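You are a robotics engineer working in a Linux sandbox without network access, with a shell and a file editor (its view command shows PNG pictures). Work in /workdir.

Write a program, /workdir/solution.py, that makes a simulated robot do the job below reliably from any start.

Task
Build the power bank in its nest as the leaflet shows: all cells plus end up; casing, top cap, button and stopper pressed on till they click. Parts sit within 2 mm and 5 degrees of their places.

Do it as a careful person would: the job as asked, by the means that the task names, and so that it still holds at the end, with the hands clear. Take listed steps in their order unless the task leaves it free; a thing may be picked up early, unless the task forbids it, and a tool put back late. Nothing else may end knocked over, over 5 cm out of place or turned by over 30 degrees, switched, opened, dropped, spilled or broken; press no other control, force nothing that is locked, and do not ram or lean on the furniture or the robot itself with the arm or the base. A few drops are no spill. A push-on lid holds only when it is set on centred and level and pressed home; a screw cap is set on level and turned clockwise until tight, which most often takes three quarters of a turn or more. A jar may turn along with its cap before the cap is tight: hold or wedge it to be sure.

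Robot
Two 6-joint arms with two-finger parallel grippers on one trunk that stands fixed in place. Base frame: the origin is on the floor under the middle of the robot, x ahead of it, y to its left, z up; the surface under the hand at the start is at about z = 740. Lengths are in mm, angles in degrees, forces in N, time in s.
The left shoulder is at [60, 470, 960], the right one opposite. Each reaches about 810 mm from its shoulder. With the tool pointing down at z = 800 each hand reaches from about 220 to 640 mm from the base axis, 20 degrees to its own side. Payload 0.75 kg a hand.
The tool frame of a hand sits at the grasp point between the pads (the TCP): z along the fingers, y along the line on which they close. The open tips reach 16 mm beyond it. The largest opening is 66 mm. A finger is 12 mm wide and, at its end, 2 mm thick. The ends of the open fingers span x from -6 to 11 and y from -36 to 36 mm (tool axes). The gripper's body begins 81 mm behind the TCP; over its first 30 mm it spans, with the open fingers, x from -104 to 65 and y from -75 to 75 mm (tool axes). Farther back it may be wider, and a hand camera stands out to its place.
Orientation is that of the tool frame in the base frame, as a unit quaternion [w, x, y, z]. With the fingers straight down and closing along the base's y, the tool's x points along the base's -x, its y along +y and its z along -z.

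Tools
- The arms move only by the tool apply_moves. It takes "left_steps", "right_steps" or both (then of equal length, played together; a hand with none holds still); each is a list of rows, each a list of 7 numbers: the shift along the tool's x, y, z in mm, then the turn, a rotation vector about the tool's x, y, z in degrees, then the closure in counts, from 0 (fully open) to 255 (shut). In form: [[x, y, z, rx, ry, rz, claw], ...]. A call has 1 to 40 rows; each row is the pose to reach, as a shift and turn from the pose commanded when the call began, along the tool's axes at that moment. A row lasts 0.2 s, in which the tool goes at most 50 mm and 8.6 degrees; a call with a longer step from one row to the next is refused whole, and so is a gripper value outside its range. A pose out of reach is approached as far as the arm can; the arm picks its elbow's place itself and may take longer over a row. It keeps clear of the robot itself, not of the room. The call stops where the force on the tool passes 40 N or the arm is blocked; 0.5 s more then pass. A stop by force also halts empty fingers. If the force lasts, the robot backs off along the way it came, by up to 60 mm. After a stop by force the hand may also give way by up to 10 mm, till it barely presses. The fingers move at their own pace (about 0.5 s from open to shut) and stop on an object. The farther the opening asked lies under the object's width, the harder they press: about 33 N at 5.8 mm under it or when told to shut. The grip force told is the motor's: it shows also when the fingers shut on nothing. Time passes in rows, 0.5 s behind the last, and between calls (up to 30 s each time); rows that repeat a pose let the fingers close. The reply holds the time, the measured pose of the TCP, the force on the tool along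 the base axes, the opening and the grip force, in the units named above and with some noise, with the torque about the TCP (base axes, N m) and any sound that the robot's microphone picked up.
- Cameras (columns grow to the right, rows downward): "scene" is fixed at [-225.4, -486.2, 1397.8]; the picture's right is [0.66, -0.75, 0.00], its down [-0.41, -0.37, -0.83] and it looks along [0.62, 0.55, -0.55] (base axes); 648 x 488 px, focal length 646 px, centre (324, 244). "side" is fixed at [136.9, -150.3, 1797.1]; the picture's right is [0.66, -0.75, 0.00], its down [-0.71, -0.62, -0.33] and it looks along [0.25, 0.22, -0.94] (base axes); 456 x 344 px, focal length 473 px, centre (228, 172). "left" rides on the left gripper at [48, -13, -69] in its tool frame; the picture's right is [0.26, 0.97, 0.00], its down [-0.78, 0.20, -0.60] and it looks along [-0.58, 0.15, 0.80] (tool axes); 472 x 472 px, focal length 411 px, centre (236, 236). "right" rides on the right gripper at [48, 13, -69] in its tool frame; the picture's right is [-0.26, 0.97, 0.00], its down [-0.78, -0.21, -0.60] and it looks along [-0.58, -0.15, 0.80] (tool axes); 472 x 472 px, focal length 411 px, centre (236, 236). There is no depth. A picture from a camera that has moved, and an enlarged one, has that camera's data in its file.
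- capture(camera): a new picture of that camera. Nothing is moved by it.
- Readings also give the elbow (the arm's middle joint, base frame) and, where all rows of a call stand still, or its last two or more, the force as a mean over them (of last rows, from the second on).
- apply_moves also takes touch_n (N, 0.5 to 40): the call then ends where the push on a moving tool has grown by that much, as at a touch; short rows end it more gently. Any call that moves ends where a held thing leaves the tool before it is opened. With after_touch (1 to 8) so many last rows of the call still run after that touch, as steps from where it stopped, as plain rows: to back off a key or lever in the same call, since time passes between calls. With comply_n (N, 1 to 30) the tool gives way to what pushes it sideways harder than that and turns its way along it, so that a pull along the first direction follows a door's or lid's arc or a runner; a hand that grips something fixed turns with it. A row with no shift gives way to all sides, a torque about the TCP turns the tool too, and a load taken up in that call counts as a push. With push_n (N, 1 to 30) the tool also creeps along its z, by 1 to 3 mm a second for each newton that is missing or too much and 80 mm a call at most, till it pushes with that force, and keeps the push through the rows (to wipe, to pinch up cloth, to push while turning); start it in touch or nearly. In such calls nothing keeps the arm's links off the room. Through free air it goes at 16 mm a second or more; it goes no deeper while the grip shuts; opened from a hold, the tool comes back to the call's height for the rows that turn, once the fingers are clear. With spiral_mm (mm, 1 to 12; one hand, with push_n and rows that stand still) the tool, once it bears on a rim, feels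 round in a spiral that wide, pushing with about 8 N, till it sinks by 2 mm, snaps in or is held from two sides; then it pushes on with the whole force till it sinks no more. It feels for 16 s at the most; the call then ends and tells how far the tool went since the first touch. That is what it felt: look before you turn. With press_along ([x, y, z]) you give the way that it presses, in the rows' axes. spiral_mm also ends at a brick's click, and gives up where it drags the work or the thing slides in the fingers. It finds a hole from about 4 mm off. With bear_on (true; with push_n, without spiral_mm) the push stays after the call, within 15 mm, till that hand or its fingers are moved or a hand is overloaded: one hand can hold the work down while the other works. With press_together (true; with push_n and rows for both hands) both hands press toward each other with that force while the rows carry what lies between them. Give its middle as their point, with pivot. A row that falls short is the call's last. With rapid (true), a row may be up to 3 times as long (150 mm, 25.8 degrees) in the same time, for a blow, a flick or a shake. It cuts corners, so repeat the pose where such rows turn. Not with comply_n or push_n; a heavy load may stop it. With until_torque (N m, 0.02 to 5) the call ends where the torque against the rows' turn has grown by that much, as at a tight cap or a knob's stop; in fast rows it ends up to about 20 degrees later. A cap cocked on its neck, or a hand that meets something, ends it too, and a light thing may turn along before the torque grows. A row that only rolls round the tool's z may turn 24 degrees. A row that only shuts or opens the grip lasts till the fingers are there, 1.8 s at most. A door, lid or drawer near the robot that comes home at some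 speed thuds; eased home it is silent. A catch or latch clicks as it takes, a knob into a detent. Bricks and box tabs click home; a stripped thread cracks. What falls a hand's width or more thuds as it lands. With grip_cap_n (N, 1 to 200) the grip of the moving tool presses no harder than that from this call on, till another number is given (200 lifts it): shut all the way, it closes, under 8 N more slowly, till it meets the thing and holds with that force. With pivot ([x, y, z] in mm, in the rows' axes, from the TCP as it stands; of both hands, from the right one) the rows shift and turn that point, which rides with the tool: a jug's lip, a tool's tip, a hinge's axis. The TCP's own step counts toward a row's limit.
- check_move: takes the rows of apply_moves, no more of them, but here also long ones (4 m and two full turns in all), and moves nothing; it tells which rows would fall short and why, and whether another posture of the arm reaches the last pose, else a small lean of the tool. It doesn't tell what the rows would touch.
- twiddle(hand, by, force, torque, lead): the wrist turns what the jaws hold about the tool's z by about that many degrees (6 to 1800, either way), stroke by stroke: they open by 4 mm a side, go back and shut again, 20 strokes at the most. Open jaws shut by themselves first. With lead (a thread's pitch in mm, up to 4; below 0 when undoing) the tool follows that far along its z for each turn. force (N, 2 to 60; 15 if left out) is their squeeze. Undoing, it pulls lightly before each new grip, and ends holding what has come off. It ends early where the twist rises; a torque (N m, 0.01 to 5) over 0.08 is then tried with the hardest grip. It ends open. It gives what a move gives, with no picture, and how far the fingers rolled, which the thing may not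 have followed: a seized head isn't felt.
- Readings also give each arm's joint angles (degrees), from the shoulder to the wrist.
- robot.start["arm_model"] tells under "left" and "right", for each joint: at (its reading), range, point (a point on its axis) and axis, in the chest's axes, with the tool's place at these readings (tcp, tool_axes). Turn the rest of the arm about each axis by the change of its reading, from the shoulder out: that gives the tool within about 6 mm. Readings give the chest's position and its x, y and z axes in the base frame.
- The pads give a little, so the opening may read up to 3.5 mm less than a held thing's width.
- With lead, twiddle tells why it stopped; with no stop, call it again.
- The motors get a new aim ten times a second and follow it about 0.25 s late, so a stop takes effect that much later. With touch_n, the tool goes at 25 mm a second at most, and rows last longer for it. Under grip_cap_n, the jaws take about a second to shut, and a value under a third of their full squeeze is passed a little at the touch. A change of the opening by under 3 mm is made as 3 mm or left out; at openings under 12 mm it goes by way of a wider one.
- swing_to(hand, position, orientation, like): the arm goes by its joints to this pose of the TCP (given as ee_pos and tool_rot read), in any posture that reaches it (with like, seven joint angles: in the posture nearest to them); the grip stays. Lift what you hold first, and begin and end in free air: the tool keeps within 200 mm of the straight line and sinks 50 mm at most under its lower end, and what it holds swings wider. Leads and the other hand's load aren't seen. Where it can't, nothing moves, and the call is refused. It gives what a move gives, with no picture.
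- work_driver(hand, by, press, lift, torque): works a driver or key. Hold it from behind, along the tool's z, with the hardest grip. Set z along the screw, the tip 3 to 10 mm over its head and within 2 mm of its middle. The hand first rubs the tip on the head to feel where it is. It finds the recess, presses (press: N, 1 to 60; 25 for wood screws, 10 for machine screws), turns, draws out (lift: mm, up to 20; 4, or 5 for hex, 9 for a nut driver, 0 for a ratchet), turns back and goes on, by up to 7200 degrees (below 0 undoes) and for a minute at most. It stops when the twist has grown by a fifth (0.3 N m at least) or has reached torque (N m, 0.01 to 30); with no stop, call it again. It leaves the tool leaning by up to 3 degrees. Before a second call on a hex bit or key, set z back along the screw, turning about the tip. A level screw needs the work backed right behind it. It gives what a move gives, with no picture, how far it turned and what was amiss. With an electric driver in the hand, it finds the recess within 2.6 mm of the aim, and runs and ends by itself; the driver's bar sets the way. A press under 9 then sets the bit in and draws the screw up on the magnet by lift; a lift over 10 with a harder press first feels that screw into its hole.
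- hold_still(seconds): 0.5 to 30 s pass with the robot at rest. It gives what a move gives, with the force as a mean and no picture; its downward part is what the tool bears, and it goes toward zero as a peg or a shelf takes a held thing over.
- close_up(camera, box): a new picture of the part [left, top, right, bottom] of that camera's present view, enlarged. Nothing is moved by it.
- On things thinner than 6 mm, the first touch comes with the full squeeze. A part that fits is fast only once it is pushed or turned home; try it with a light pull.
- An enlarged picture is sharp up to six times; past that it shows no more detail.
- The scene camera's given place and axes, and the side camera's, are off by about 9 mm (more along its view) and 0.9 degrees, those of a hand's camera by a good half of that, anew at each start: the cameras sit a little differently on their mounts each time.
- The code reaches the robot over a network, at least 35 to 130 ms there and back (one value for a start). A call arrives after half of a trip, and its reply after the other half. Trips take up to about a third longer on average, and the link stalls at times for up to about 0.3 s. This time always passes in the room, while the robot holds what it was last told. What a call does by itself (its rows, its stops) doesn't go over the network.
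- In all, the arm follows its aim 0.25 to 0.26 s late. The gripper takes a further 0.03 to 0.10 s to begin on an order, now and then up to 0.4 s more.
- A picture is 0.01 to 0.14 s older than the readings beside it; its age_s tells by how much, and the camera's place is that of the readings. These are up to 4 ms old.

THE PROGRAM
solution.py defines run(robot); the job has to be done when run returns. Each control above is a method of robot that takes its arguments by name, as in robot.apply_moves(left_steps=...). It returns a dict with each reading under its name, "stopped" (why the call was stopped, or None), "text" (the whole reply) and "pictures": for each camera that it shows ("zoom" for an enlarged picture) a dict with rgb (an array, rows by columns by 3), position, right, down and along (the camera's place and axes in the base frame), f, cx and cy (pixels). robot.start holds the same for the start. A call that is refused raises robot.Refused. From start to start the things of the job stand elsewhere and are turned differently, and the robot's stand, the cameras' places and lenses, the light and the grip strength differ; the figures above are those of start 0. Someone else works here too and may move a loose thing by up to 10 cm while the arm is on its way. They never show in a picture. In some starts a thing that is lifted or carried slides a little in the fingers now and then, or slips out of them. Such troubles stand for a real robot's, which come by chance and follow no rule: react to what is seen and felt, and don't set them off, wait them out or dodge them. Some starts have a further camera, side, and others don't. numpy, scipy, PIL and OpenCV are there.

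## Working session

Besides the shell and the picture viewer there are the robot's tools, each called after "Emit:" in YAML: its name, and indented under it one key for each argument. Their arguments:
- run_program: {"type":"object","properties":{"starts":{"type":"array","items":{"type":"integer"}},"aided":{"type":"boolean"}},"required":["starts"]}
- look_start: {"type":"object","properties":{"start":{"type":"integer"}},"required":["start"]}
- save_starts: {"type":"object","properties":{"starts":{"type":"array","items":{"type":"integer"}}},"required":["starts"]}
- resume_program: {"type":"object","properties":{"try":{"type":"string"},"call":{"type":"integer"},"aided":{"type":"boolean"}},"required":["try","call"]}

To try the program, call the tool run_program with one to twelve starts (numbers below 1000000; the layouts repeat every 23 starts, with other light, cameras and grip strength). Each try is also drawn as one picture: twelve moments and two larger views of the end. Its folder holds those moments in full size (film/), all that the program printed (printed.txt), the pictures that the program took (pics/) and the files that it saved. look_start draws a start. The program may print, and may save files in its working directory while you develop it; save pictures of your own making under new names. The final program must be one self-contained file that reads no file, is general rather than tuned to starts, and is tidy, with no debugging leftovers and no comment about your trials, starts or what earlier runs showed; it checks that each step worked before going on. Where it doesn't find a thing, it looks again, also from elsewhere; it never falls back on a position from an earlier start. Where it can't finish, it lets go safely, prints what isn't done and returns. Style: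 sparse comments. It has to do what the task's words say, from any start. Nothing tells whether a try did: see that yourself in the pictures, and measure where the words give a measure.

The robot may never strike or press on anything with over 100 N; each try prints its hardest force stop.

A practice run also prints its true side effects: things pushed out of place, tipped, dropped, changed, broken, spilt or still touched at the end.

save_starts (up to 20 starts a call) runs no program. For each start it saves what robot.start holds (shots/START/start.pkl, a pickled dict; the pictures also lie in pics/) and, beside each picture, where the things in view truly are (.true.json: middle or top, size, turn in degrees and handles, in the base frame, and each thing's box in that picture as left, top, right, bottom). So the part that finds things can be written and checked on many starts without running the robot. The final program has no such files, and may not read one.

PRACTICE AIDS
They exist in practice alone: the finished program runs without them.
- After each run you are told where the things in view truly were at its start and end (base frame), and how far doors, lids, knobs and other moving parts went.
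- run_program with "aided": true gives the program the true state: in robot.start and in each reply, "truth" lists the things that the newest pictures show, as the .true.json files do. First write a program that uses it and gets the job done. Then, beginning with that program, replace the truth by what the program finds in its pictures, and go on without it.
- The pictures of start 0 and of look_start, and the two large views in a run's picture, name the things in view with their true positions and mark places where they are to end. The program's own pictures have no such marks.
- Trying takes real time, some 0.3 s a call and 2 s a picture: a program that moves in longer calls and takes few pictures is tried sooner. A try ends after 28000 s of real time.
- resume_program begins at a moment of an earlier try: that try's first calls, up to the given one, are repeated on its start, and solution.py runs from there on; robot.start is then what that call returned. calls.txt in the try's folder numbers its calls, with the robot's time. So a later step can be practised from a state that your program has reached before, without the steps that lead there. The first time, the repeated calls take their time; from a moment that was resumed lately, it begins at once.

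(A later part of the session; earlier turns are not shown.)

```bash
cd /workdir; cat src/k_job.py
```

```text
# ---------------------------------------------------------------- keeping track of the table

SURVEY = np.array([(250, 430, 0), (430, 430, 0), (440, 270, 0), (420, 100, -15), (250, 50, 0), (250, 240, 0)])
SURVEY_SHIFTS = [(0, 0, 0), (25, 40, 18), (-15, -20, -18), (10, 70, -10)]
LEAST_SCORE = 0.26


def orbit(arm, target, distances, slants, headings=(-180, 180), count=4000):
    """Random tool poses in which the camera looks at the target, from within those ranges."""
    rng = np.random.default_rng(count)
    distance, slant, heading, roll, u, v = (rng.uniform(*span, count) for span in (
        distances, slants, headings, (-180, 180), (-8, 8), (-20, 3)))
    R = about(2, heading) @ about(1, 180 - slant)
    return pose(target - distance[:, None] * R[..., 2], R @ about(2, roll) @ about(0, v) @ about(1, u)) @ inv(arm.lens())


def box_of(mesh, T):
    return apply(T, list(itertools.product(*zip(mesh.lo, mesh.hi))))


def bearing(v):
    return np.degrees(np.arctan2(v[..., 1], v[..., 0]))


def unspun(kind, T, like):
    """T, for a round part turned about its axis to be most like the other pose."""
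    return pose(T[:3, 3], turn_onto(like[:3, 2], T[:3, 2]) @ like[:3, :3]) if kind in KINDS and KINDS[kind].is_round else T


def same_place(a, b):
    return a.kind == b.kind and norm(a.middle() - b.middle()) < 8 and (
        a.kind in SMALL or norm(np.ptp(box_of(*a.body()), axis=0) - np.ptp(box_of(*b.body()), axis=0)) < 16)


class Table:
    """What is known of the things on the table, and the looking that keeps it so."""

    def __init__(self, robot):
        self.rig = Rig(robot)
        self.arms = self.rig.arms
        self.furniture, self.loose, self.built, self.missed = [], [], [], []
        self.fixed = np.full(EXTENT, TABLE, np.float32)
        self.nest, self.sweeps = None, 0

    def heights(self, without=()):
        return np.maximum(self.fixed, height_map([thing.body() for thing in self.loose + self.built if thing not in without]))

    def room(self, without=()):
        return Room(self.heights(without))

    def around(self, X, without=()):
        """Bodies near the point X that may hide others."""
        things = [thing for thing in self.loose + self.built + self.furniture if thing.kind in (*KINDS, 'nest', 'cell mat')]
        bodies = [thing.body() for thing in things if thing not in without and norm(thing.middle() - X) < 75 + max(thing.mesh.hi)]
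        return bodies + [(arm.load.mesh, arm.tool() @ arm.grasp) for arm in self.arms if arm.load and arm.load not in without]

    def hiding(self, things, shots):
        hands = [body for arm in self.arms if any(shot.arm is not arm for shot in shots) for body in arm.fingers()]
        return self.around(things[0].middle(), things) + hands

    def other(self, arm):
        return self.arms[arm is self.arms[0]]

    def high(self, arm, x, y, yaw):
        return arm.joints(reachable(arm, pose((x, y * arm.side, 990), about(2, yaw * arm.side) @ DOWN)))

    def park(self, arm, room):
        arm.opening = arm.opening if arm.load else 66
        home = self.high(arm, *SURVEY[0])
        if np.abs(arm.q - home).max() > 6:
            self.rig.follow({arm: self.rig.course(arm, home, room)})

    def travel(self, arm, q, room=None):
        """Takes the arm to the joint angles q, and first parks the other if that is in the way."""
        room, other = room or self.room(), self.other(arm)
        path = self.rig.course(arm, q, room)
        if between_arms(arm, path, other).min() < 90:
            self.park(other, room)
        self.rig.follow({arm: path}, wait=1)

    def sweep(self):
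        """Pictures of the whole table from above; the arms take turns over its middle."""
        stops, shots = SURVEY + SURVEY_SHIFTS[self.sweeps % len(SURVEY_SHIFTS)], []
        self.sweeps += 1
        for k in range(len(stops)):
            goals = {arm: self.high(arm, *stops[(k + lag) % len(stops)]) for arm, lag in zip(self.arms, (0, len(stops) // 2))}
            for arm in self.arms * (k == 0):
                arm.opening = 66
                self.travel(arm, goals[arm])
            if k:
                self.rig.follow({arm: subdivided(arm.q, [q], 42) for arm, q in goals.items()}, wait=1)
            shots += [self.rig.shot(arm) for arm in self.arms]
        return shots

    def viewpoints(self, arm, T, X, room, share=0.99):
        """Joint angles for those tool poses T that leave the hand room and give its camera a free view of the points X."""
        q = arm.joints(T)
        good = (strain(q) < 2) & (T[:, 0, 3] > 200) & (T[:, 2, 2] < -0.4)
        T, q = T[good], q[good]
        camera = T @ arm.lens()
        u = arm.camera.pixels(apply(inv(camera), X))
        at = np.clip(u.astype(int), 0, arm.camera.size - 1)
        shown = arm.camera.inside(u, 12) & (self.windows[arm][at[..., 1], at[..., 0]] > 0)
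        line = X + np.linspace(0.12, 1, 16)[:, None, None, None] * (camera[:, None, :3, 3] - X)
        shown &= np.all(line[..., 2] > room.tight[cell_of(line)], 0)
        good = shown.mean(1) >= share
        if good.any():
            good[good] = room.over(room.wide, T[good], np.r_[opened(np.r_[FINGER_ENDS, FINGER_ROOTS], 66), HAND_BODY]) > 20
        return q[good]

    def calibrate(self, shots):
        """Finds the nest and learns each arm's errors from looking at it from several sides."""
        fits = [(shot, fit) for shot in shots if (fit := sight_nest(shot))]
        if not fits:
            raise Trouble('the nest is not in sight')
        nest = Thing('nest', levelled(max(fits, key=lambda f: f[1].score)[1].T, TABLE + 10))
        sightings = [Sighting(shot, nest, fit) for shot, fit in fits if norm(gap(fit.T, nest.T)[:2]) < 70]
        anchor = {nest: (nest.T, spread((100, 100, 0.2), (0.05, 0.05, 20)))}
        calibrate(self.arms, sightings, anchor)
        for shot in shots:
            shot.place()
        backdrop = [(thing.mesh, shifted(thing.T, -20 * EX)) for thing in find_furniture(Evidence(shots, nest))]
        self.fixed = height_map(backdrop, TABLE + 95)
        room = Room(self.fixed, height_map(backdrop))
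        for arm in self.arms:
            q = self.viewpoints(arm, orbit(arm, nest.T[:3, 3], (200, 330), (0, 50), count=9000), box_of(*nest.body()), room, 0.7)
            seen = 0
            for _ in range(9):
                if seen == 5 or not len(q):
                    break
                J = arm.sway(q, np.tile(nest.T[:3, 3], (len(q), 1))) / np.sqrt(np.diag(MODEL_ERROR))[:, None]
                gain = np.linalg.slogdet(J @ arm.doubt @ np.swapaxes(J, 1, 2) + np.eye(6))[1]
                best = q[np.argmax(gain - np.abs(q - arm.q).max(1) / 150)]
                q = q[np.abs(q - best).max(1) > 20]
                self.travel(arm, best, room)
                shots.append(self.rig.shot(arm))
                fit = sight_nest(shots[-1], nest)
                if fit:
                    sightings.append(Sighting(shots[-1], nest, fit))
                    calibrate(self.arms, sightings, anchor)
                    seen += sightings[-1].misfit < 40
            if seen < 3:
                raise Trouble('the nest could not be seen well enough')
        for shot in shots:
            shot.place()
        return nest

    def survey(self):
        """Looks the table over; the first time this also calibrates the arms and finds the furniture."""
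        shots = self.sweep()
        first = not self.nest
        if first:
            self.windows = {shot.arm: 1 - shot.cover(shot.fingers(), margin=4) for shot in shots[:2]}
            nest = self.calibrate(shots)
            evidence = Evidence(shots, nest)
            evidence.furniture = self.furniture = [nest] + find_furniture(evidence)
            self.nest, self.area = nest, work_area(evidence)
            self.fixed = height_map([thing.body() for thing in self.furniture])
        self.take_stock(shots)
        for thing in self.loose:
            if first and thing.kind in PLATES and abs(thing.T[2, 3] - TABLE - 13) < 3:
                thing.T = levelled(thing.T, TABLE + 13)
                self.fixed = np.maximum(self.fixed, height_map([(SHAPES['riser'], thing.T)]))

    def take_stock(self, shots):
        """Finds all parts that are not built in yet."""
        wanted = collections.Counter({name: kind.count for name, kind in KINDS.items()})
        wanted -= collections.Counter(thing.kind for thing in self.built)
        evidence = Evidence(shots, self.nest, self.furniture, self.built)
        ground, plates = np.minimum(self.fixed, TABLE + 6), [name for name in wanted if name in PLATES]
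        found = find_parts(evidence, wanted, self.area, ground) + find_parts(evidence, plates, self.area, ground, 7)
        if self.built:
            stack = height_map([thing.body() for thing in self.built])
            found += find_parts(evidence, wanted, cv2.dilate(stack, disc(8)) > TABLE, np.full(EXTENT, stack.max()))
        found = [(worth * 0.6 ** self.misses(thing), thing) for worth, thing in found]
        self.loose = [next((old for old in self.loose if same_place(old, thing)), thing)
                      for thing in choose_parts(found, wanted, self.built)]

    def misses(self, thing):
        """How often this thing was looked for here in vain."""
        return sum(same_place(thing, missed) for missed in self.missed)

    def lose(self, thing):
        self.loose.remove(thing)
        self.missed.append(thing)
        raise Lost('the %s is not where it was' % thing.kind)

    def refit(self, thing, shots, cov, T=None):
        T = thing.T if T is None else T
        fit = fit_part(shots, thing.mesh, T, cov, self.hiding([thing], shots))
        fit.T = unspun(thing.kind, fit.T, T)
        return fit

    def locate(self, thing, shots, cov, T=None):
        """A refit that also copes with the thing being much farther off than expected."""
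        near, far = (self.refit(thing, shots, cov * k, T) for k in (1, 12))
        return self.refit(thing, shots, cov, far.T) if far.score > near.score + 0.07 else near

    def close_look(self, X, slants, heading=None, unlike=(), distances=(145, 230)):
        """An enlarged shot of the points X, looking along that heading or unlike those shots; None if there is no view."""
        heights, target, options = self.heights(), X.mean(0), []
        room = Room(heights, np.where(norm(GRID_POINTS - target[:2]) < norm(X - target).max() + 3, TABLE, heights))
        headings = (-180, 180) if heading is None else (heading - 40, heading + 40)
        for arm in self.arms:
            q = self.viewpoints(arm, orbit(arm, target, distances, slants, headings), X, room, 0.85)
            sight = target - (arm.tool(q) @ arm.lens())[:, :3, 3]
            cost = norm(sight) / 100 + strain(q) / 2 + np.abs(q - arm.q).max(1) / 80
            for shot in unlike:
                cost += np.maximum(60 - angle(sight, target - shot.T[:3, 3]), 0) / 10
            options += [(cost.min(), arm, q[cost.argmin()])] if len(q) else []
        if options:
            _, arm, q = min(options, key=lambda option: option[0])
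            arm.opening = 66
            self.travel(arm, q)
            return self.rig.shot(arm, target + 1.35 * (X - target))

    def examine(self, thing):
        """Finds out from near which way up and round a part lies, where the survey cannot tell."""
        if thing.kind in SMALL:
            self.examine_small(thing)
        elif thing.kind == 'casing':
            self.examine_casing(thing)
        elif thing.kind == 'cell' and abs(thing.T[2, 2]) < 0.95:
            self.examine_cell(thing)
        thing.examined = True

    def examine_small(self, thing):
        X, shots = thing.middle() + 9 * np.array(list(itertools.product((-1, 1), (-1, 1), (-0.4, 1)))), []
        for _ in range(2):
            shots.append(self.close_look(X, (38, 60), unlike=shots) or self.close_look(X, (0, 38), unlike=shots))
            if not shots[-1]:
                raise Trouble('the %s cannot be looked at' % thing.kind)
        kind, others = KINDS[thing.kind], self.hiding([thing], shots)
        alike = [shot.cover([self.nest.body()], kind.colour, 6) | shot.cover(
            [t.body() for t in self.loose + self.built if t is not thing and KINDS[t.kind].colour == kind.colour], margin=12)
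            for shot in shots]

        def worth(T):
            return np.mean([outline_match(shot, thing, T, others, mask) for shot, mask in zip(shots, alike)])

        guesses = []
        for rest, _ in kind.rests:
            yaws = range(0, 360 if abs(rest[2, 2]) < 0.9 else 1 if kind.is_round else 180, 20)
            poses = [pose(thing.middle(), about(2, yaw) @ rest) @ inv(centred(thing.mesh)) for yaw in yaws]
            guesses += sorted(poses, key=worth)[-3:]
        fits = [fit_part(shots, thing.mesh, T, spread(1.5, 7), others, count=200, rounds=6) for T in guesses]
        score, T = max(((fit.score * worth(fit.T) ** 2, fit.T) for fit in fits), key=lambda pair: pair[0])
        if score < 0.12 / (1 + self.misses(thing)):
            self.lose(thing)
        for up in (EZ, -EZ):
            if angle(T[:3, 2], up) < 12:
                T = pose(apply(T, (0, 0, 6)), turn_onto(T[:3, 2], up) @ T[:3, :3]) @ pose((0, 0, -6))
        thing.T = T

    def examine_casing(self, thing):
        poses = [thing.turned(twin) for twin in KINDS['casing'].twins]
        thing.T = max(poses, key=lambda T: T[0, 1] - 2 * T[2, 1] + T[2, 2])
        X = apply(thing.T, [(x, -14.2, z) for x in (-40, 40) for z in (15, 67)])
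        shot = self.close_look(X, (0, 35)) if thing.T[2, 1] < -0.5 else self.close_look(X, (35, 62), bearing(thing.T[:3, 1]))
        if shot:
            thing.T = self.refit(thing, [shot], spread((3, 3, 1), (1, 1, 2))).T
            if label_ink(shot, thing.turned(about(1, 180))) > 1.2 * label_ink(shot, thing.T):
                thing.T = thing.turned(about(1, 180))

    def examine_cell(self, thing):
        for T in sorted((thing.T, thing.turned(OVER)), key=lambda T: -T[2, 2]):
            shot = self.close_look(apply(T, circle(20, 66, n=8) + 3 * EZ), (35, 62), bearing(-T[:3, 2]))
            if shot:
                thing.T = self.refit(thing, [shot], spread(2, 2)).T
                if self.check_poles(thing, [shot]):
                    return

    def check_poles(self, thing, shots):
        """Turns a cell's pose end for end if the shots say so; tells what they say."""
        sign = plus_sign(shots, thing, self.hiding([thing], shots)) if thing.kind == 'cell' else 0
        if sign < 0:
            thing.T = thing.turned(about(1, 180))
        return sign

    def audit(self):
        """Looks whether the parts built in are still there, and strikes off those that are not."""
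        X, shots = np.concatenate([box_of(*thing.body()) for thing in self.built]), []
        front = bearing(self.nest.T[:3, 1])
        for heading in (front - 35, front + 35):
            shots += filter(None, [self.close_look(X, (25, 55), heading, distances=(220, 340))])
        for thing in self.built[::-1]:
            fit = self.refit(thing, shots, spread((2, 2, 1), (1, 1, 1.5)))
            if fit.points > 150 and fit.score < 0.2:
                self.built.remove(thing)
            elif thing.kind != 'cell':
                break
```

```bash
cd /workdir; cat src/j_rig.py src/f_arm.py src/g_calib.py
```

```text
# ---------------------------------------------------------------- moving the arms

def between(A, B, pace):
    """Poses along the straight line from A to B, at most pace mm apart."""
    d = gap(B, A)
    share = np.linspace(0, 1, int(max(norm(d[:3]), 6 * norm(d[3:])) / pace) + 2)[1:, None]
    return pose(A[:3, 3] + share * d[:3], rot(share * d[3:]) @ A[:3, :3])


def reachable(arm, T):
    """T, drawn toward the shoulder as far as the arm needs."""
    wrist = T[..., :3, 3] - HAND * T[..., :3, 2] - arm.stand()[:3, 3]
    level = wrist * (1, 1, 0)
    most = np.sqrt((REACH + 4) ** 2 - wrist[..., 2] ** 2)
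    return shifted(T, -unit(level) * np.maximum(norm(level) - most, 0)[..., None])


def hand_points(arm):
    """Points on the hand and on its load, in the tool frame."""
    points = [opened(FINGER_ENDS[::3], max(arm.width, arm.opening)), opened(FINGER_ROOTS, arm.width), HAND_BODY]
    if arm.load:
        points.append(apply(arm.grasp, box_points(*zip(arm.load.mesh.lo, arm.load.mesh.hi), 15)))
    return np.concatenate(points)


def ways_along(q0, path):
    """The way each joint goes in each row of a path; one that hardly moves rests, one that pauses keeps its way."""
    steps = np.diff(np.r_[[q0], path], axis=0)
    ways = np.sign(steps) * (np.abs(steps) > 0.004) * (np.abs(steps).sum(0) > 0.07)
    for k in range(1, len(ways)):
        ways[k] = np.where(ways[k], ways[k], ways[k - 1])
    return ways


# How far a move typically misses: as a whole, and joint by joint.
TOOL_JITTER, JOINT_JITTER = spread(0.52, 0.13), np.diag([0.03, 0.1, 0.08, 0.04, 0.05, 0.04]) ** 2
JOINT_SETS = np.array(list(itertools.product((0, 1), repeat=6))[1:])


class Rig:
    def __init__(self, robot):
        self.robot = robot
        self.arms = [Arm(name, robot.start) for name in ('left', 'right')]
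        self.clicks = 0

    def take(self, reply):
        self.clicks += 'click' in reply['text']
        for arm in self.arms:
            arm.read(reply)
        return reply

    def anchor(self, arm):
        """Rows count from the commanded pose, which is unknown at first and after a stop; a swing sets it."""
        aim = arm.lead(arm.q, 0)
        T = chain(arm.shoulder, aim)[0]
        try:
            self.take(self.robot.swing_to(hand=arm.name, position=T[:3, 3].tolist(), like=arm.angles,
                                          orientation=np.roll(Rotation.from_matrix(T[:3, :3]).as_quat(), 1).tolist()))
            arm.aim, arm.aim_known = aim, True
        except self.robot.Refused:
            pass

    def send(self, aims, **options):
        """Plays joint aims, given row by row for one or both arms."""
        if not all(np.isfinite(rows).all() for rows in aims.values()):
            raise Trouble('out of reach')
        aims = {arm: within_limits(arm.aim, rows) for arm, rows in aims.items()}
        count = max(map(len, aims.values()))
        for first in range(0, count, 40):
            part = {arm: rows[np.minimum(np.arange(first, min(first + 40, count)), len(rows) - 1)] for arm, rows in aims.items()}
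            steps = {arm.name + '_steps': arm.rows(rows).tolist() for arm, rows in part.items()}
            stopped = self.take(self.robot.apply_moves(**steps, **options))['stopped']
            for arm, rows in part.items():
                arm.aim = arm.q if stopped else rows[-1]
                arm.aim_known &= not stopped
            if stopped:
                raise Trouble('the arm was stopped: %s' % stopped)

    def follow(self, paths, wait=0, free=True):
        """Takes the arms along joint paths, after taking up their slack; in free air this also teaches how large that is."""
        if not all(np.isfinite(path).all() for path in paths.values()):
            raise Trouble('out of reach')
        aims, sure = {}, {}
        for arm, path in paths.items():
            ways = ways_along(arm.q, path)
            sure[arm] = ways[-1] * (np.abs(path[-1] - np.r_[[arm.q], path][max(len(path) - 2, 0)]) > 0.4)
            aims[arm] = np.r_[[arm.lead(arm.q, 0.8 * ways[0])], arm.lead(path, ways)[[*range(len(path)), *[-1] * wait]]]
        self.send(aims)
        for arm in paths:
            if free and arm.aim_known:
                arm.learn(sure[arm])

    def line(self, arm, T, pace=12, wait=0, free=True):
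        self.follow({arm: arm.joints(reachable(arm, between(arm.tool(), T, pace)))}, wait, free)

    def grip(self, arm, opening, **options):
        arm.opening = np.clip(opening, 0, 66)
        self.send({arm: arm.lead(arm.q, 0)[None]}, **options)

    def shot(self, arm, X=None):
        """A picture by the arm's camera, enlarged to show the points X if they are given."""
        if X is None:
            return Shot(self.take(self.robot.capture(camera=arm.name))['pictures'][arm.name], arm)
        u = arm.camera.pixels(apply(inv(arm.tool() @ arm.lens()), X))
        side = int(np.clip(np.ptp(u, axis=0).max() + 20, 90, arm.camera.size.min()))
        corner = np.clip((u.min(0) + u.max(0) - side) / 2, 0, arm.camera.size - side).astype(int)
        reply = self.take(self.robot.close_up(camera=arm.name, box=[*corner.tolist(), *(corner + side).tolist()]))
        return Shot(reply['pictures']['zoom'], arm)

    def steer(self, arm, goal, points, tolerance, tries, axes=np.eye(3)):
        """Corrects the tool till the points it carries are that near, along the axes, to where they would be at the goal."""
        extra = np.zeros(6)
        for attempt in range(tries + 1):
            off = ((apply(goal, points) - apply(arm.tool(), points)) @ axes / tolerance).ravel()
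            if np.abs(off).max() < 1 + attempt / tries / 2:
                return True
            if attempt == tries:
                return False
            J = ((axes / tolerance).T @ arm.motion(arm.q, points)).reshape(-1, 6)
            T, pivots, hinges = chain(np.zeros(3), arm.q)
            inverse = np.linalg.pinv(twists(pivots, hinges, T[:3, 3]))
            # Every joint that moves adds its jitter, so only those are used that are worth it.
            some = J * JOINT_SETS[:, None]
            steps = np.linalg.solve(np.swapaxes(some, 1, 2) @ some + np.eye(6), (off @ some)[..., None])[..., 0]
            jitter = np.sum(some @ (inverse @ TOOL_JITTER @ inverse.T + JOINT_JITTER) * some, (1, 2))
            step, before = steps[np.argmin(np.sum((off - steps @ J.T) ** 2, 1) + jitter)], arm.q
            way = np.sign(step)
            extra *= extra * way > 0
            self.send({arm: (arm.lead(arm.q + step, way) + extra)[None]})
            extra = (extra + 0.08 * way) * ((arm.q - before) * way < 0.3 * np.abs(step))

    def dip(self, arm, point, depth):
        """Lowers a point that the tool carries by the shoulder alone, which the other joints' jitter does not disturb."""
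        turn = -depth / arm.motion(arm.q, point[None])[0, 2, 1]
        self.follow({arm: arm.q + np.linspace(0, turn, int(depth / 2.5) + 2)[1:, None] * SHOULDER}, free=False)

    def bear(self, arm, T, point, force):
        """Aims past the tool pose T by just so much that a point on the tool pushes straight down with that force."""
        q = arm.joints(T)
        aim = arm.lead(q, 0.5 * SHOULDER * (force > 0)) - np.degrees(arm.motion(q, point[None])[0, 2]) * force / STIFFNESS
        self.send({arm: np.linspace(arm.aim, aim, 4)[[1, 2, 3, 3]]})

    def course(self, arm, goal, room):
        """Joint angles row by row to the goal: up, across and down, as low as the room allows."""
        ends = [arm.tool(), arm.tool(goal)]
        points, ways = hand_points(arm), []
        for T, q in zip(ends, (arm.q, goal)):
            inward = unit((arm.shoulder - T[:3, 3]) * (1, 1, 0))
            ways.append([(0, q[None])])
            for rise, back in itertools.product((20, 40, 70, 110, 170), (0, 50, 130)):
                up = shifted(T, min(rise, 40) * EZ)
                steps = np.r_[between(T, up, 20), between(up, shifted(T, rise * EZ + back * inward), 35)[int(rise <= 40 and not back):]]
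                steps = arm.joints(reachable(arm, steps))
                if np.all((steps > LOWER_LIMIT) & (steps < UPPER_LIMIT)):
                    ways[-1].append((rise + back, np.r_[[q], steps]))
        best = -np.inf, None
        for (_, out), (_, home) in sorted(itertools.product(*ways), key=lambda pair: pair[0][0] + pair[1][0]):
            path = np.r_[out, subdivided(out[-1], [home[-1]], 42), home[::-1][1:]]
            T = arm.tool(np.linspace(path[:-1], path[1:], 4, axis=1)[:, :3].reshape(-1, 6))
            T = np.r_[T, ends[1:]]
            gone = np.r_[0, np.cumsum(norm(np.diff(T[:, :3, 3], axis=0)))]
            clear = room.over(room.wide, T, points)
            spare = (clear - np.minimum(32, np.minimum(clear[0] + 0.7 * gone, clear[-1] + 0.7 * (gone[-1] - gone)))).min()
            if spare > best[0]:
                best = spare, path[1:]
            if spare > -2:
                break
        if best[0] < -22:
            raise Trouble('no way for the arm')
        return best[1]


def twists(points, axes, X):
    """Columns: the nudge of a body at X per degree of turn about each axis."""
    return np.swapaxes(np.concatenate([np.cross(axes, X[..., None, :] - points) * np.pi / 180, axes], -1), -1, -2)


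ERROR_SIZES = np.repeat((2.0, 5.0, 0.5, 6.0, 0.7), (6, 3, 3, 3, 3))
CLAW_WIDTHS, CLAW_COUNTS = (0, 12.1, 18.9, 27.1, 35, 49.9, 66), (255, 210, 180, 150, 120, 60, 0)
# A joint rests off its aim by its sag, and by its slack in the direction it went; both grow with the hand's lever (m).
SAG, SAG_BY_LEVER = np.array([(0, 0.1, -0.25, 0, -0.11, 0), (0, -3.2, 0, -3.6, -3.2, 0)])
SLACK, SLACK_BY_LEVER = np.array([(0.16, 0.55, 0.38, 0.17, 0.2, 0.21), (0, 1.3, 0, 0, 0, 0)])
STIFFNESS = np.radians([172, 255, 227, 58, 110, 12]) * 1000  # N mm a degree
SHOULDER = np.eye(6)[1]


class Arm:
    """One arm: its readings, its aim, and the errors that lie between the readings and the truth."""

    def __init__(self, name, start):
        self.name, self.side = name, 1 if name == 'left' else -1
        self.shoulder = np.array([60.0, 470.0 * self.side, 960.0])
        self.error = np.zeros(18)  # joint offsets, nudge of the shoulder, nudge of the camera on its mount
        self.doubt, self.balance = np.diag(ERROR_SIZES ** 2), np.ones(3)
        self.read(start)
        self.aim, self.aim_known, self.opening = self.q.copy(), False, self.width
        self.sag, self.slack = SAG.copy(), SLACK.copy()
        self.load = self.grasp = None  # the thing held, and its pose in the tool frame
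        self.camera = View(start['pictures'][name])
        self.mount = inv(chain(self.shoulder, self.q)[0]) @ self.camera.T

    def read(self, reply):
        if self.name + '_tool_rot' not in reply:
            return
        w, x, y, z = reply[self.name + '_tool_rot']
        told = pose(reply[self.name + '_ee_pos'], Rotation.from_quat([x, y, z, w]).as_matrix())
        q = np.array(reply[self.name + '_joint angles'])[[0, 1, 3, 4, 5, 6]] * np.where([1, 0, 0, 1, 0, 1], -self.side, 1)
        T, points, axes = chain(self.shoulder, q)
        J = twists(points, axes, T[:3, 3])
        weighted = J.T / np.repeat((0.08, 0.05), 3) ** 2
        self.q = q + np.linalg.solve(weighted @ J + np.eye(6) / 0.04 ** 2, weighted @ gap(told, T))
        self.width, self.angles = reply[self.name + '_grip_width'], list(reply[self.name + '_joint angles'])
        self.force = np.array(reply[self.name + '_contact_force'], float)

    def stand(self):
        return pose(self.shoulder + self.error[6:9], rot(self.error[9:12]))

    def tool(self, q=None):
        return self.stand() @ chain(np.zeros(3), (self.q if q is None else q) + self.error[:6])[0]

    def lens(self):
        return self.mount @ pose(self.error[12:15], rot(self.error[15:]))

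    def joints(self, T):
        return solve_joints(np.zeros(3), inv(self.stand()) @ T) - self.error[:6]

    def sway(self, q, X):
        """How the camera's errors nudge a body at X that is fixed to it: (..., 6, 18)."""
        T, points, axes = chain(np.zeros(3), q + self.error[:6])
        B = self.stand()
        camera = B @ T @ self.lens()
        eye, shift = np.swapaxes(camera[..., :3, :3], -1, -2), np.broadcast_to(np.eye(6, 3), X.shape[:-1] + (6, 3))
        return np.concatenate([twists(apply(B, points), axes @ B[:3, :3].T, X), shift,
                               twists(B[:3, 3], np.broadcast_to(np.eye(3), eye.shape), X),
                               shift @ camera[..., :3, :3], twists(camera[..., None, :3, 3], eye, X)], -1)

    def fingers(self):
        return [(mesh, self.tool() @ pose((0, side * self.width / 2, 0))) for side, mesh in FINGERS.items()]

    def motion(self, q, points):
        """How points that the tool carries move per degree of each joint: (points, 3, 6)."""
        _, pivots, hinges = chain(np.zeros(3), q + self.error[:6])
        X = apply(self.tool(q), points)
        return twists(apply(self.stand(), pivots), np.broadcast_to(hinges, (len(X), 6, 3)), X)[:, :3]

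    def lead(self, q, way):
        """The aim that takes each joint to q going that way (-1 or 1), or lets it rest there (0)."""
        T, points, axes = chain(np.zeros(3), q)
        lever = -np.degrees(twists(points, axes, (points[..., 3, :] + T[..., :3, 3]) / 2)[..., 2, :]) / 1000
        return q + self.sag + SAG_BY_LEVER * lever + way * (self.slack + SLACK_BY_LEVER * lever)

    def learn(self, way):
        miss = 0.06 * np.clip(self.aim - self.lead(self.q, way), -0.5, 0.5)
        self.sag, self.slack = self.sag + miss * np.abs(way), self.slack + miss * way

    def rows(self, aims):
        D = inv(chain(self.shoulder, self.aim)[0]) @ chain(self.shoulder, aims)[0]
        return np.c_[D[:, :3, 3], rotvec(D[:, :3, :3]), np.full(len(D), np.interp(self.opening, CLAW_WIDTHS, CLAW_COUNTS))]


def subdivided(q0, stops, pace):
    """Joint angles row by row through the stops, at most pace mm (and a sixth as many degrees) a row."""
    path = []
    for q in stops:
        T = chain(np.zeros(3), np.linspace(q0, q, 9))[0]
        D = inv(T[:-1]) @ T[1:]
        size = max(8 * norm(D[:, :3, 3]).max(), 48 * norm(rotvec(D[:, :3, :3])).max(), 5 * np.abs(q - q0).max())
        path += list(np.linspace(q0, q, int(size / pace) + 2)[1:])
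        q0 = q


def within_limits(q0, aims):
    """The aims, with more put in where a step is too long for one row."""
    rows = []
    for q in aims:
        D = inv(chain(np.zeros(3), q0)[0]) @ chain(np.zeros(3), q)[0]
        count = int(max(norm(D[:3, 3]) / 48, norm(rotvec(D[:3, :3])) / 8.3)) + 1
        rows += list(np.linspace(q0, q, count + 1)[1:])
        q0 = q
    return np.array(rows)

# ---------------------------------------------------------------- calibrating the arms

MODEL_ERROR = spread(0.3, 0.1)


class Thing:
    """A rigid thing on the table: its pose, and the covariance of that pose."""

    def __init__(self, kind, T, cov=None):
        self.kind, self.mesh, self.T, self.cov = kind, SHAPES[kind], T, cov
        self.step = None  # the step that built it in
        self.examined = self.can_wait = False

    def body(self):
        return self.mesh, self.T

    def middle(self):
        return apply(self.T, (self.mesh.lo + self.mesh.hi) / 2)

    def turned(self, R):
        """Its pose after a turn about its own middle."""
        return self.T @ centred(self.mesh) @ pose(R=R) @ inv(centred(self.mesh))


def centred(mesh):
    return pose((mesh.lo + mesh.hi) / 2)


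def both(R):
    return np.kron(np.eye(2), R)


class Sighting:
    """A thing's pose as one shot gave it, in the camera's axes."""

    def __init__(self, shot, thing, fit):
        self.shot, self.thing, self.M = shot, thing, inv(shot.T) @ fit.T
        R = both(shot.T[:3, :3])
        self.weight = R.T @ fit.info @ np.linalg.inv(np.eye(6) + MODEL_ERROR @ fit.info) @ R


def calibrate(arms, sightings, anchors):
    """Finds the arms' errors and the poses of the things seen; anchors maps a thing to its prior (pose, covariance)."""
    things = list(anchors)
    size = 36 + 6 * len(things)
    for turn in range(6):
        H, g = np.zeros((size, size)), np.zeros(size)
        H[:36, :36] = np.diag(np.tile(ERROR_SIZES, 2) ** -2.0)
        g[:36] = -H[:36, :36] @ np.concatenate([arm.error for arm in arms])
        for k, thing in enumerate(things):
            own = slice(36 + 6 * k, 42 + 6 * k)
            H[own, own] = np.linalg.inv(anchors[thing][1])
            g[own] = H[own, own] @ gap(anchors[thing][0], thing.T)
        for s in sightings:
            s.shot.place()
            seen, R = s.shot.T @ s.M, both(s.shot.T[:3, :3])
            r, W = gap(s.thing.T, seen), R @ s.weight @ R.T
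            s.misfit = r @ W @ r
            if turn:
                W = W / (1 + s.misfit / (300 / 3 ** min(turn, 3)))
            J = np.c_[s.shot.arm.sway(s.shot.q, seen[:3, 3]), -np.eye(6)]
            at = np.r_[18 * arms.index(s.shot.arm) + np.arange(18), 36 + 6 * things.index(s.thing) + np.arange(6)]
            H[np.ix_(at, at)] += J.T @ W @ J
            g[at] += J.T @ W @ r
        C = np.linalg.inv(H)
        step = C @ g
        for k, arm in enumerate(arms):
            own = slice(18 * k, 18 * k + 18)
            arm.error, arm.doubt = arm.error + step[own], C[own, own]
        for k, thing in enumerate(things):
            own = slice(36 + 6 * k, 42 + 6 * k)
            thing.T, thing.cov = nudged(thing.T, step[own]), C[own, own]


def view_doubt(shot, X):
    """Covariance of where a shot puts a thing at X, from what is unknown about its arm."""
    J = shot.arm.sway(shot.q, X)
    return J @ shot.arm.doubt @ J.T + MODEL_ERROR
```

```bash
cd /workdir; cat dev/hooks.py dev/guard.py dev/lib.py
```

```text
# ------------------------------------------------ dev hooks
import pickle,time,sys,traceback,os,re,resource
np.set_printoptions(precision=2,suppress=True,linewidth=200)
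_LOG=open('log.txt','w',buffering=1); _N=[0]; _TRUTH={}; _PIC=[0]; _T0=time.time(); _JOB=[None]; _SIM=[0]
_KIND={'bottom cap':'bottom cap','green contact plate':'green plate','black cell holder':'black holder','round cell':'cell','orange cell holder':'orange holder','red contact plate':'red plate','control board':'board','outer casing':'casing','top cap':'top cap','power button':'button','dust stopper':'stopper'}
def say(*a): print('[%d]'%_N[0],*a,file=_LOG)
class Spy:
    def __init__(s,r): s._r=r; s.start=r.start; s.Refused=r.Refused
    def __getattr__(s,name):
        f=getattr(s._r,name)
        def g(**kw):
            if os.path.exists('/workdir/STOP') or os.path.exists('STOP'): raise KeyboardInterrupt('stop file')
            try: r=f(**kw)
            finally: _N[0]+=1
            _SIM[0]=r.get('time',_SIM[0])
            if name in('capture','close_up'):
                _TRUTH['now']=r.get('truth',[])
                if re.search('sound|click|thud',r['text']): say('PICTEXT',r['text'][-200:])
            else:
                h=[k[:-6] for k in kw if k.endswith('_steps')] or [kw.get('hand','left')]; o={k:v for k,v in kw.items() if not k.endswith('_steps') and name!='swing_to'}
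                extra=[l for l in r['text'].split('\n') if not re.match(r'(time|left_|right_|chest|stops so far|(left|right) joints allow)',l) and l.strip()]
                for a in h[:1]:
                    print('   %d t%.0f %s n%d'%(_N[0],r['time'],a[0],len(kw.get(a+'_steps',[]))),r[a+'_ee_pos'],'F',r[a+'_contact_force'],'w',r[a+'_grip_width'],r[a+'_gripper_force'],o or '',*(['EXTRA',' | '.join(extra)] if extra else []),file=_LOG)
            return r
        return g
def truth_of(kind,X):
    c=[t for t in _TRUTH.get('now',[]) if _KIND.get(t['name'],t['name'])==kind]
    t=min(c,key=lambda t:norm(np.subtract(t['centre'],X)),default=None)
    return t and 'TRUE %s yaw %g tilt %g'%([int(c) for c in t['centre']],t['yaw'],t['tilt']) or ''
def told(T,mesh):
    return '%s yaw %.1f tilt %.1f'%(apply(T,(mesh.lo+mesh.hi)/2).round(1),np.degrees(np.arctan2(T[1,0],T[0,0])),angle(T[:3,2],EZ))
def _wrap(cls,name,before=None,after=None):
    f=getattr(cls,name)
    def g(self,*a,**k):
        if before: before(self,*a,**k)
        r=f(self,*a,**k)
        if after: after(self,r,*a,**k)
        return r
    setattr(cls,name,g)
def _fit(tag,t,f): say(tag,t.kind,'s%.2f n%d'%(f.score,f.points),'moved',gap(f.T,t.T).round(1),told(f.T,t.mesh),truth_of(t.kind,t.middle()))
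_wrap(Table,'locate',after=lambda s,f,t,*a,**k:_fit('locate',t,f))
_wrap(Fitting,'fit_stack',after=lambda s,f,*a:_fit('stack',s.base,f))
_wrap(Fitting,'look',after=lambda s,r:say('LOOK',s.thing.kind,'h',s.height().round(1),'off',(s.axes.T@(apply(s.arm.tool(),s.points())-apply(s.tool_at(0),s.points())).T)[:2,[0,-1]].round(1).tolist()))
_wrap(Fitting,'seen',after=lambda s,off:say('SEEN',s.thing.kind,'z',off[:,2].round(1),'xy',(off@s.axes)[[0,-1],:2].round(1).tolist(),truth_of(s.thing.kind,s.thing.middle())))
_wrap(Fitting,'enter',after=lambda s,r:say('ENTERED',s.thing.kind,s.gate.height,s.height().round(1),'low %.1f'%s.lowest()))
_wrap(Fitting,'lower',after=lambda s,r:say('LOWERED',s.thing.kind,s.height().round(1)))
_wrap(Fitting,'press',after=lambda s,r,*a:say('PRESSED',s.thing.kind,s.clicked()))
_wrap(Fitting,'settle',before=lambda s,off:say('SETTLE',s.thing.kind))
_wrap(Fitting,'run',after=lambda s,r:say('BUILT',s.thing.kind,len(s.job.built),'sim %.0f real %.0f cpu %.0f mem %d'%(_SIM[0],time.time()-_T0,time.process_time(),resource.getrusage(0).ru_maxrss/1024)))
_wrap(Rig,'dip',before=lambda s,*a:say('DIP'))
_wrap(Table,'examine',after=lambda s,r,t:(t.kind in(*SMALL,'casing') or t.kind=='cell' and t.T[2,2]<.95) and say('EXAMINED',t.kind,told(t.T,t.mesh),truth_of(t.kind,t.middle())))
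_wrap(Table,'check_poles',after=lambda s,r,t,sh:t.kind=='cell' and say('poles',r))
_wrap(Table,'take_stock',after=lambda s,r,sh:say('STOCK',len(s.loose),'; '.join('%s %s %.0f'%(t.kind,t.middle().round().astype(int),angle(t.T[:3,2],EZ)) for t in s.loose)))
_wrap(Table,'audit',after=lambda s,r:say('AUDIT',len(s.built)))
_wrap(Builder,'pick',before=lambda s,l:say('PICK',l.thing.kind,l.arm.name,'cost %.1f'%l.cost,'last' if l.last else 'ASIDE %s'%l.end[:3,3].round(),'at',apply(l.grasp.T,TIP).round(1),'z',l.grasp.T[:3,2].round(2),l.opening,l.release))
_wrap(Builder,'abandon',before=lambda s,a:say('ABANDON'))
_wrap(Builder,'put_down',before=lambda s,l:say('PUT',l.thing.kind))
class _P(pickle.Pickler):
    def persistent_id(s,o):
        if isinstance(o,type) and globals().get(o.__name__) is o: return('c',o.__name__)
        if isinstance(o,Spy): return('r',)
        if isinstance(o,Mesh): return('m',next(k for k,v in SHAPES.items() if v is o))
        if isinstance(o,Step): return('s',STEPS.index(o))
        if isinstance(o,np.ndarray) and o.ndim==3 and o.size>2e5: return('z',)
def save(job):
    import gzip; os.makedirs('st',exist_ok=True)
    with gzip.open('st/%04d.pkl'%_N[0],'wb',1) as f: _P(f).dump(job)
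def restore(robot,path):
    import gzip
    class U(pickle.Unpickler):
        def persistent_load(s,p): return {'c':lambda:globals()[p[1]],'r':lambda:robot,'m':lambda:SHAPES[p[1]],'s':lambda:STEPS[p[1]],'z':lambda:None}[p[0]]()
    job=_JOB[0]=U(gzip.open(path)).load(); _N[0]=int(path[-8:-4])
    if robot: job.rig.take(robot.start)
    return job
_advance=Builder.advance
def advance(self):
    save(self)
    try: _advance(self)
    except Exception as e:
        say('TROUBLE',repr(e),'in',[f.name for f in traceback.extract_tb(e.__traceback__) if f.name not in('g','advance')][-4:])
        if not isinstance(e,Trouble): say('BUG',traceback.format_exc())
        _N.append(0)
        if len(_N)>MAXTROUBLE or not isinstance(e,Trouble) and len(_N)>3: raise KeyboardInterrupt('too many troubles')
        raise
Builder.advance=advance; MAXTROUBLE=12
def _keep(self,s,arm,X=None):
    os.makedirs('shots',exist_ok=True); job=_JOB[0]
    pickle.dump(dict(rgb=cv2.imencode('.png',s.rgb)[1],f=s.f,centre=s.centre,T=s.T,arm=arm.name,balance=s.balance,fingers=[[T for m,T in a.fingers()] for a in self.arms],truth=_TRUTH.get('now'),
        things=[(t.kind,t.T) for t in job.loose+job.built+job.furniture],load=[(a.load.kind,a.tool()@a.grasp) for a in self.arms if a.load]),open('shots/%04d.pkl'%_N[0],'wb'))
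_wrap(Rig,'shot',after=_keep)
_wrap(Builder,'__init__',after=lambda s,r,robot:_JOB.__setitem__(0,s))
_run=run
def run(robot):
    _guard(LIMIT); robot=Spy(robot)
    try:
        if robot.start['time']>0:
            job=restore(robot,open('/workdir/dev/RESUME').read().strip()); job.build(); job.finish(); print(job.doubts,[s.kind for s in job.steps_left()])
        else: _run(robot)
    except KeyboardInterrupt as e: print('aborted',e)
    say('END',len(_JOB[0].built),'sim %.0f real %.0f'%(_SIM[0],time.time()-_T0))
LIMIT=2700
import signal,os,threading,time as _time
def _guard(limit):
    def boom(*a): raise KeyboardInterrupt('watchdog')
    try: signal.signal(signal.SIGALRM,boom); signal.alarm(int(limit))
    except ValueError: print('no alarm')
    t=threading.Timer(limit+40,lambda:os._exit(3)); t.daemon=True; t.start()
import glob,pickle,time,sys,os,json
for _f in sorted(glob.glob('/workdir/src/*.py')): exec(compile(open(_f).read(),_f,'exec'))
np.set_printoptions(precision=2,suppress=True,linewidth=200)
def load(n): return pickle.load(open('/workdir/tmp/'+n+'.pkl','rb'))
def overlay(view,bodies,others=(),sc=2,g=0.6,crop=True,pad=15,size=None):
    X,u,n,st=visible_edges(view,list(bodies),list(others),1500)
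    im=np.ascontiguousarray(view.rgb[...,::-1]); im=(255*(im/255.)**g).astype(np.uint8)
    lo=np.zeros(2,int)
    if crop and len(u):
        lo=np.maximum(u.min(0)-pad,0).astype(int); hi=np.minimum(u.max(0)+pad,view.size).astype(int); im=im[lo[1]:hi[1],lo[0]:hi[0]]
    if size: sc=size/max(im.shape[:2])
    im=cv2.resize(im,None,fx=sc,fy=sc,interpolation=cv2.INTER_CUBIC)
    if len(u):
        o,s=edge_candidates(view,u,n,st,3); ok=(s*np.exp(-.5*(o/.8)**2)).max(1)>.3
        for p,k in zip((u-lo)*sc,ok):
            x,y=int(p[0]),int(p[1]); im[max(y-1,0):y+1,max(x-1,0):x+1]=(0,255,0) if k else (0,0,255)
    return im
def label(im,t): cv2.putText(im,t,(3,12),0,.45,(0,255,255),1); return im
def sheet(ims,cols,out='/workdir/tmp/m1.png'):
    rows=[]
    for i in range(0,len(ims),cols):
        r=ims[i:i+cols]; h=max(a.shape[0] for a in r)
        rows.append(np.hstack([np.pad(a,((0,h-a.shape[0]+2),(0,2),(0,0))) for a in r]))
    w=max(a.shape[1] for a in rows)
    cv2.imwrite(out,np.vstack([np.pad(a,((0,0),(0,w-a.shape[1]),(0,0))) for a in rows]))
def rectify(view,T,z,xr,yr,s,grid=5,g=0.6):
    u=(np.arange(xr[0]*s,xr[1]*s)+.5)/s; v=(np.arange(yr[1]*s,yr[0]*s,-1)-.5)/s
    X=apply(T,np.stack(np.broadcast_arrays(u[None],v[:,None],z),-1))
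    q=(view.project(X)-.5).astype(np.float32)
    im=cv2.remap(np.ascontiguousarray(view.rgb[...,::-1]),q[...,0],q[...,1],cv2.INTER_CUBIC); im=(255*(im/255.)**g).astype(np.uint8); o=im.copy()
    for a in range(int(np.ceil(xr[0]/grid))*grid,int(xr[1]),grid):
        x=int((a-xr[0])*s); cv2.line(o,(x,0),(x,9999),(0,0,255),1); [cv2.putText(k,str(a),(x+1,10),0,.35,(255,0,0),1) for k in(im,o)]
    for a in range(int(np.ceil(yr[0]/grid))*grid,int(yr[1]),grid):
        x=int((yr[1]-a)*s); cv2.line(o,(0,x),(9999,x),(0,0,255),1); [cv2.putText(k,str(a),(0,x-1),0,.35,(255,0,0),1) for k in(im,o)]
    return cv2.addWeighted(im,.75,o,.25,0)
I4=np.eye(4)
def survey(s):
    f=glob.glob('/workdir/runs/01[678]_start%d/survey.pkl'%s)[0]
    st,P,L=pickle.load(open(f,'rb'))
    for p in P: p['pic']['rgb']=cv2.imdecode(p['pic']['rgb'],1)
    return st,P
def shots_of(s):
    st,P=survey(s); A=[Arm(n,st) for n in('left','right')]; S=[]
    for p in P:
        k=int(p['arm']=='right'); A[k].q=p['q'][k]; A[k].width=p['w']; S.append(Shot(p['pic'],A[k])); S[-1].tag=p['tag']
    T={}
    for p in P:
        for t in p['truth']: T[(t['name'],tuple(t['centre']))]=t
    return A,S,list(T.values())
KIND={'bottom cap':'bottom cap','green contact plate':'green plate','black cell holder':'black holder','round cell':'cell','orange cell holder':'orange holder','red contact plate':'red plate','control board':'board','outer casing':'casing','top cap':'top cap','power button':'button','dust stopper':'stopper'}
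def calibrated(s,verbose=False):
    A,S,T=shots_of(s)
    F=[(sh,sight_nest(sh)) for sh in S[:12]]; F=[x for x in F if x[1]]
    nest=Thing('nest',levelled(max(F,key=lambda x:x[1].score)[1].T,750))
    G=[Sighting(sh,nest,f) for sh,f in F]; anch={nest:(nest.T,spread((100,100,.2),(.05,.05,20)))}
    calibrate(A,G,anch); sc=[]
    for sh in S[12:]:
        sh.place(); f=sight_nest(sh,nest); sc.append(f.score if f else 0)
        if f: G.append(Sighting(sh,nest,f)); calibrate(A,G,anch)
    for sh in S: sh.place()
    if verbose: print(s,'nest',nest.T[:2,3],'sc',np.array(sc),'misfit',np.array([g.misfit for g in G]).round(0))
    return A,S,T,nest,G,anch
def cached(s):
    f='/workdir/tmp/cal%d.pkl'%s
    A,S,T=shots_of(s)
    if not os.path.exists(f):
        A2,_,_,nest,G,anch=calibrated(s); pickle.dump(([(a.error,a.doubt) for a in A2],nest.T,nest.cov),open(f,'wb'))
    E,NT,NC=pickle.load(open(f,'rb'))
    for a,e in zip(A,E): a.error,a.doubt=e
    for sh in S: sh.place()
    return A,S,T,Thing('nest',NT,NC)
def layout(s):
    A,S,T,nest=cached(s)
    D=[Thing(k,X) for k,X in pickle.load(open('/workdir/tmp/det%d.pkl'%s,'rb'))]
    F=[d for d in D if d.kind not in KINDS]; L=[d for d in D if d.kind in KINDS]
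    for p in L:
        t=min([t for t in T if KIND.get(t['name'])==p.kind],key=lambda t:norm(p.middle()-t['centre']))
        if p.kind in('button','stopper'): p.T=resting(p.mesh,about(2,t['yaw'])@about(0,t['tilt']),*p.middle()[:2],t['foot_top_z'][0])
        if p.kind=='casing':
            p.T=max((p.T@centred(p.mesh)@pose(R=R)@inv(centred(p.mesh)) for R in KINDS['casing'].twins),key=lambda X:-X[2,1]+X[2,2]+about(2,t['yaw'])[:,0]@X[:3,0])
        if p.kind in('green plate','red plate','board'): p.T=levelled(p.T,753); F.append(Thing('riser',p.T))
    return A,S,T,nest,F,L
def rec(run,call):
    d=pickle.load(open(glob.glob('/workdir/runs/%s*/shots/%04d.pkl'%(run,call))[0],'rb'))
    v=Shot.__new__(Shot); v.rgb=cv2.imdecode(d['rgb'],1); v.f,v.centre,v.T=d['f'],d['centre'],d['T']; v.size=np.array(v.rgb.shape[1::-1]); v.soft=cv2.GaussianBlur(v.rgb.astype(np.float32),(0,0),0.7)
    F=[(m,T) for a in d['fingers'] for m,T in zip(FINGERS.values(),a)]; v.fingers=lambda:F; v.d=d; v.masks={}; v.balance=np.ones(3,np.float32)
    v.all=[(k,T) for k,T in d['things']+d['load']]
    v.near=lambda kind,X=None:min((T for k,T in v.all if k==kind),key=lambda T:norm(T[:3,3]-(X if X is not None else [T2 for k2,T2 in v.all if k2=='nest'][0][:3,3])))
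    v.others=lambda T0:[(SHAPES[k],T) for k,T in v.all if T is not T0 and k not in('leaflet','box','narrow mat','riser') and norm(T[:3,3]-T0[:3,3])<130]
    return v
def wire(view,bodies,others,box,sc,g=.55):
    """magnified crop with thin model edges"""
    X,u,n,st=visible_edges(view,list(bodies),list(others),6000)
    x0,y0,x1,y1=map(int,box); im=np.ascontiguousarray(view.rgb[max(y0,0):y1,max(x0,0):x1,::-1]); im=cv2.resize((255*(im/255.)**g).astype(np.uint8),None,fx=sc,fy=sc,interpolation=cv2.INTER_CUBIC)
    for p in (u-(max(x0,0),max(y0,0)))*sc: cv2.circle(im,(int(p[0]),int(p[1])),1,(0,0,255),-1)
    return im
```

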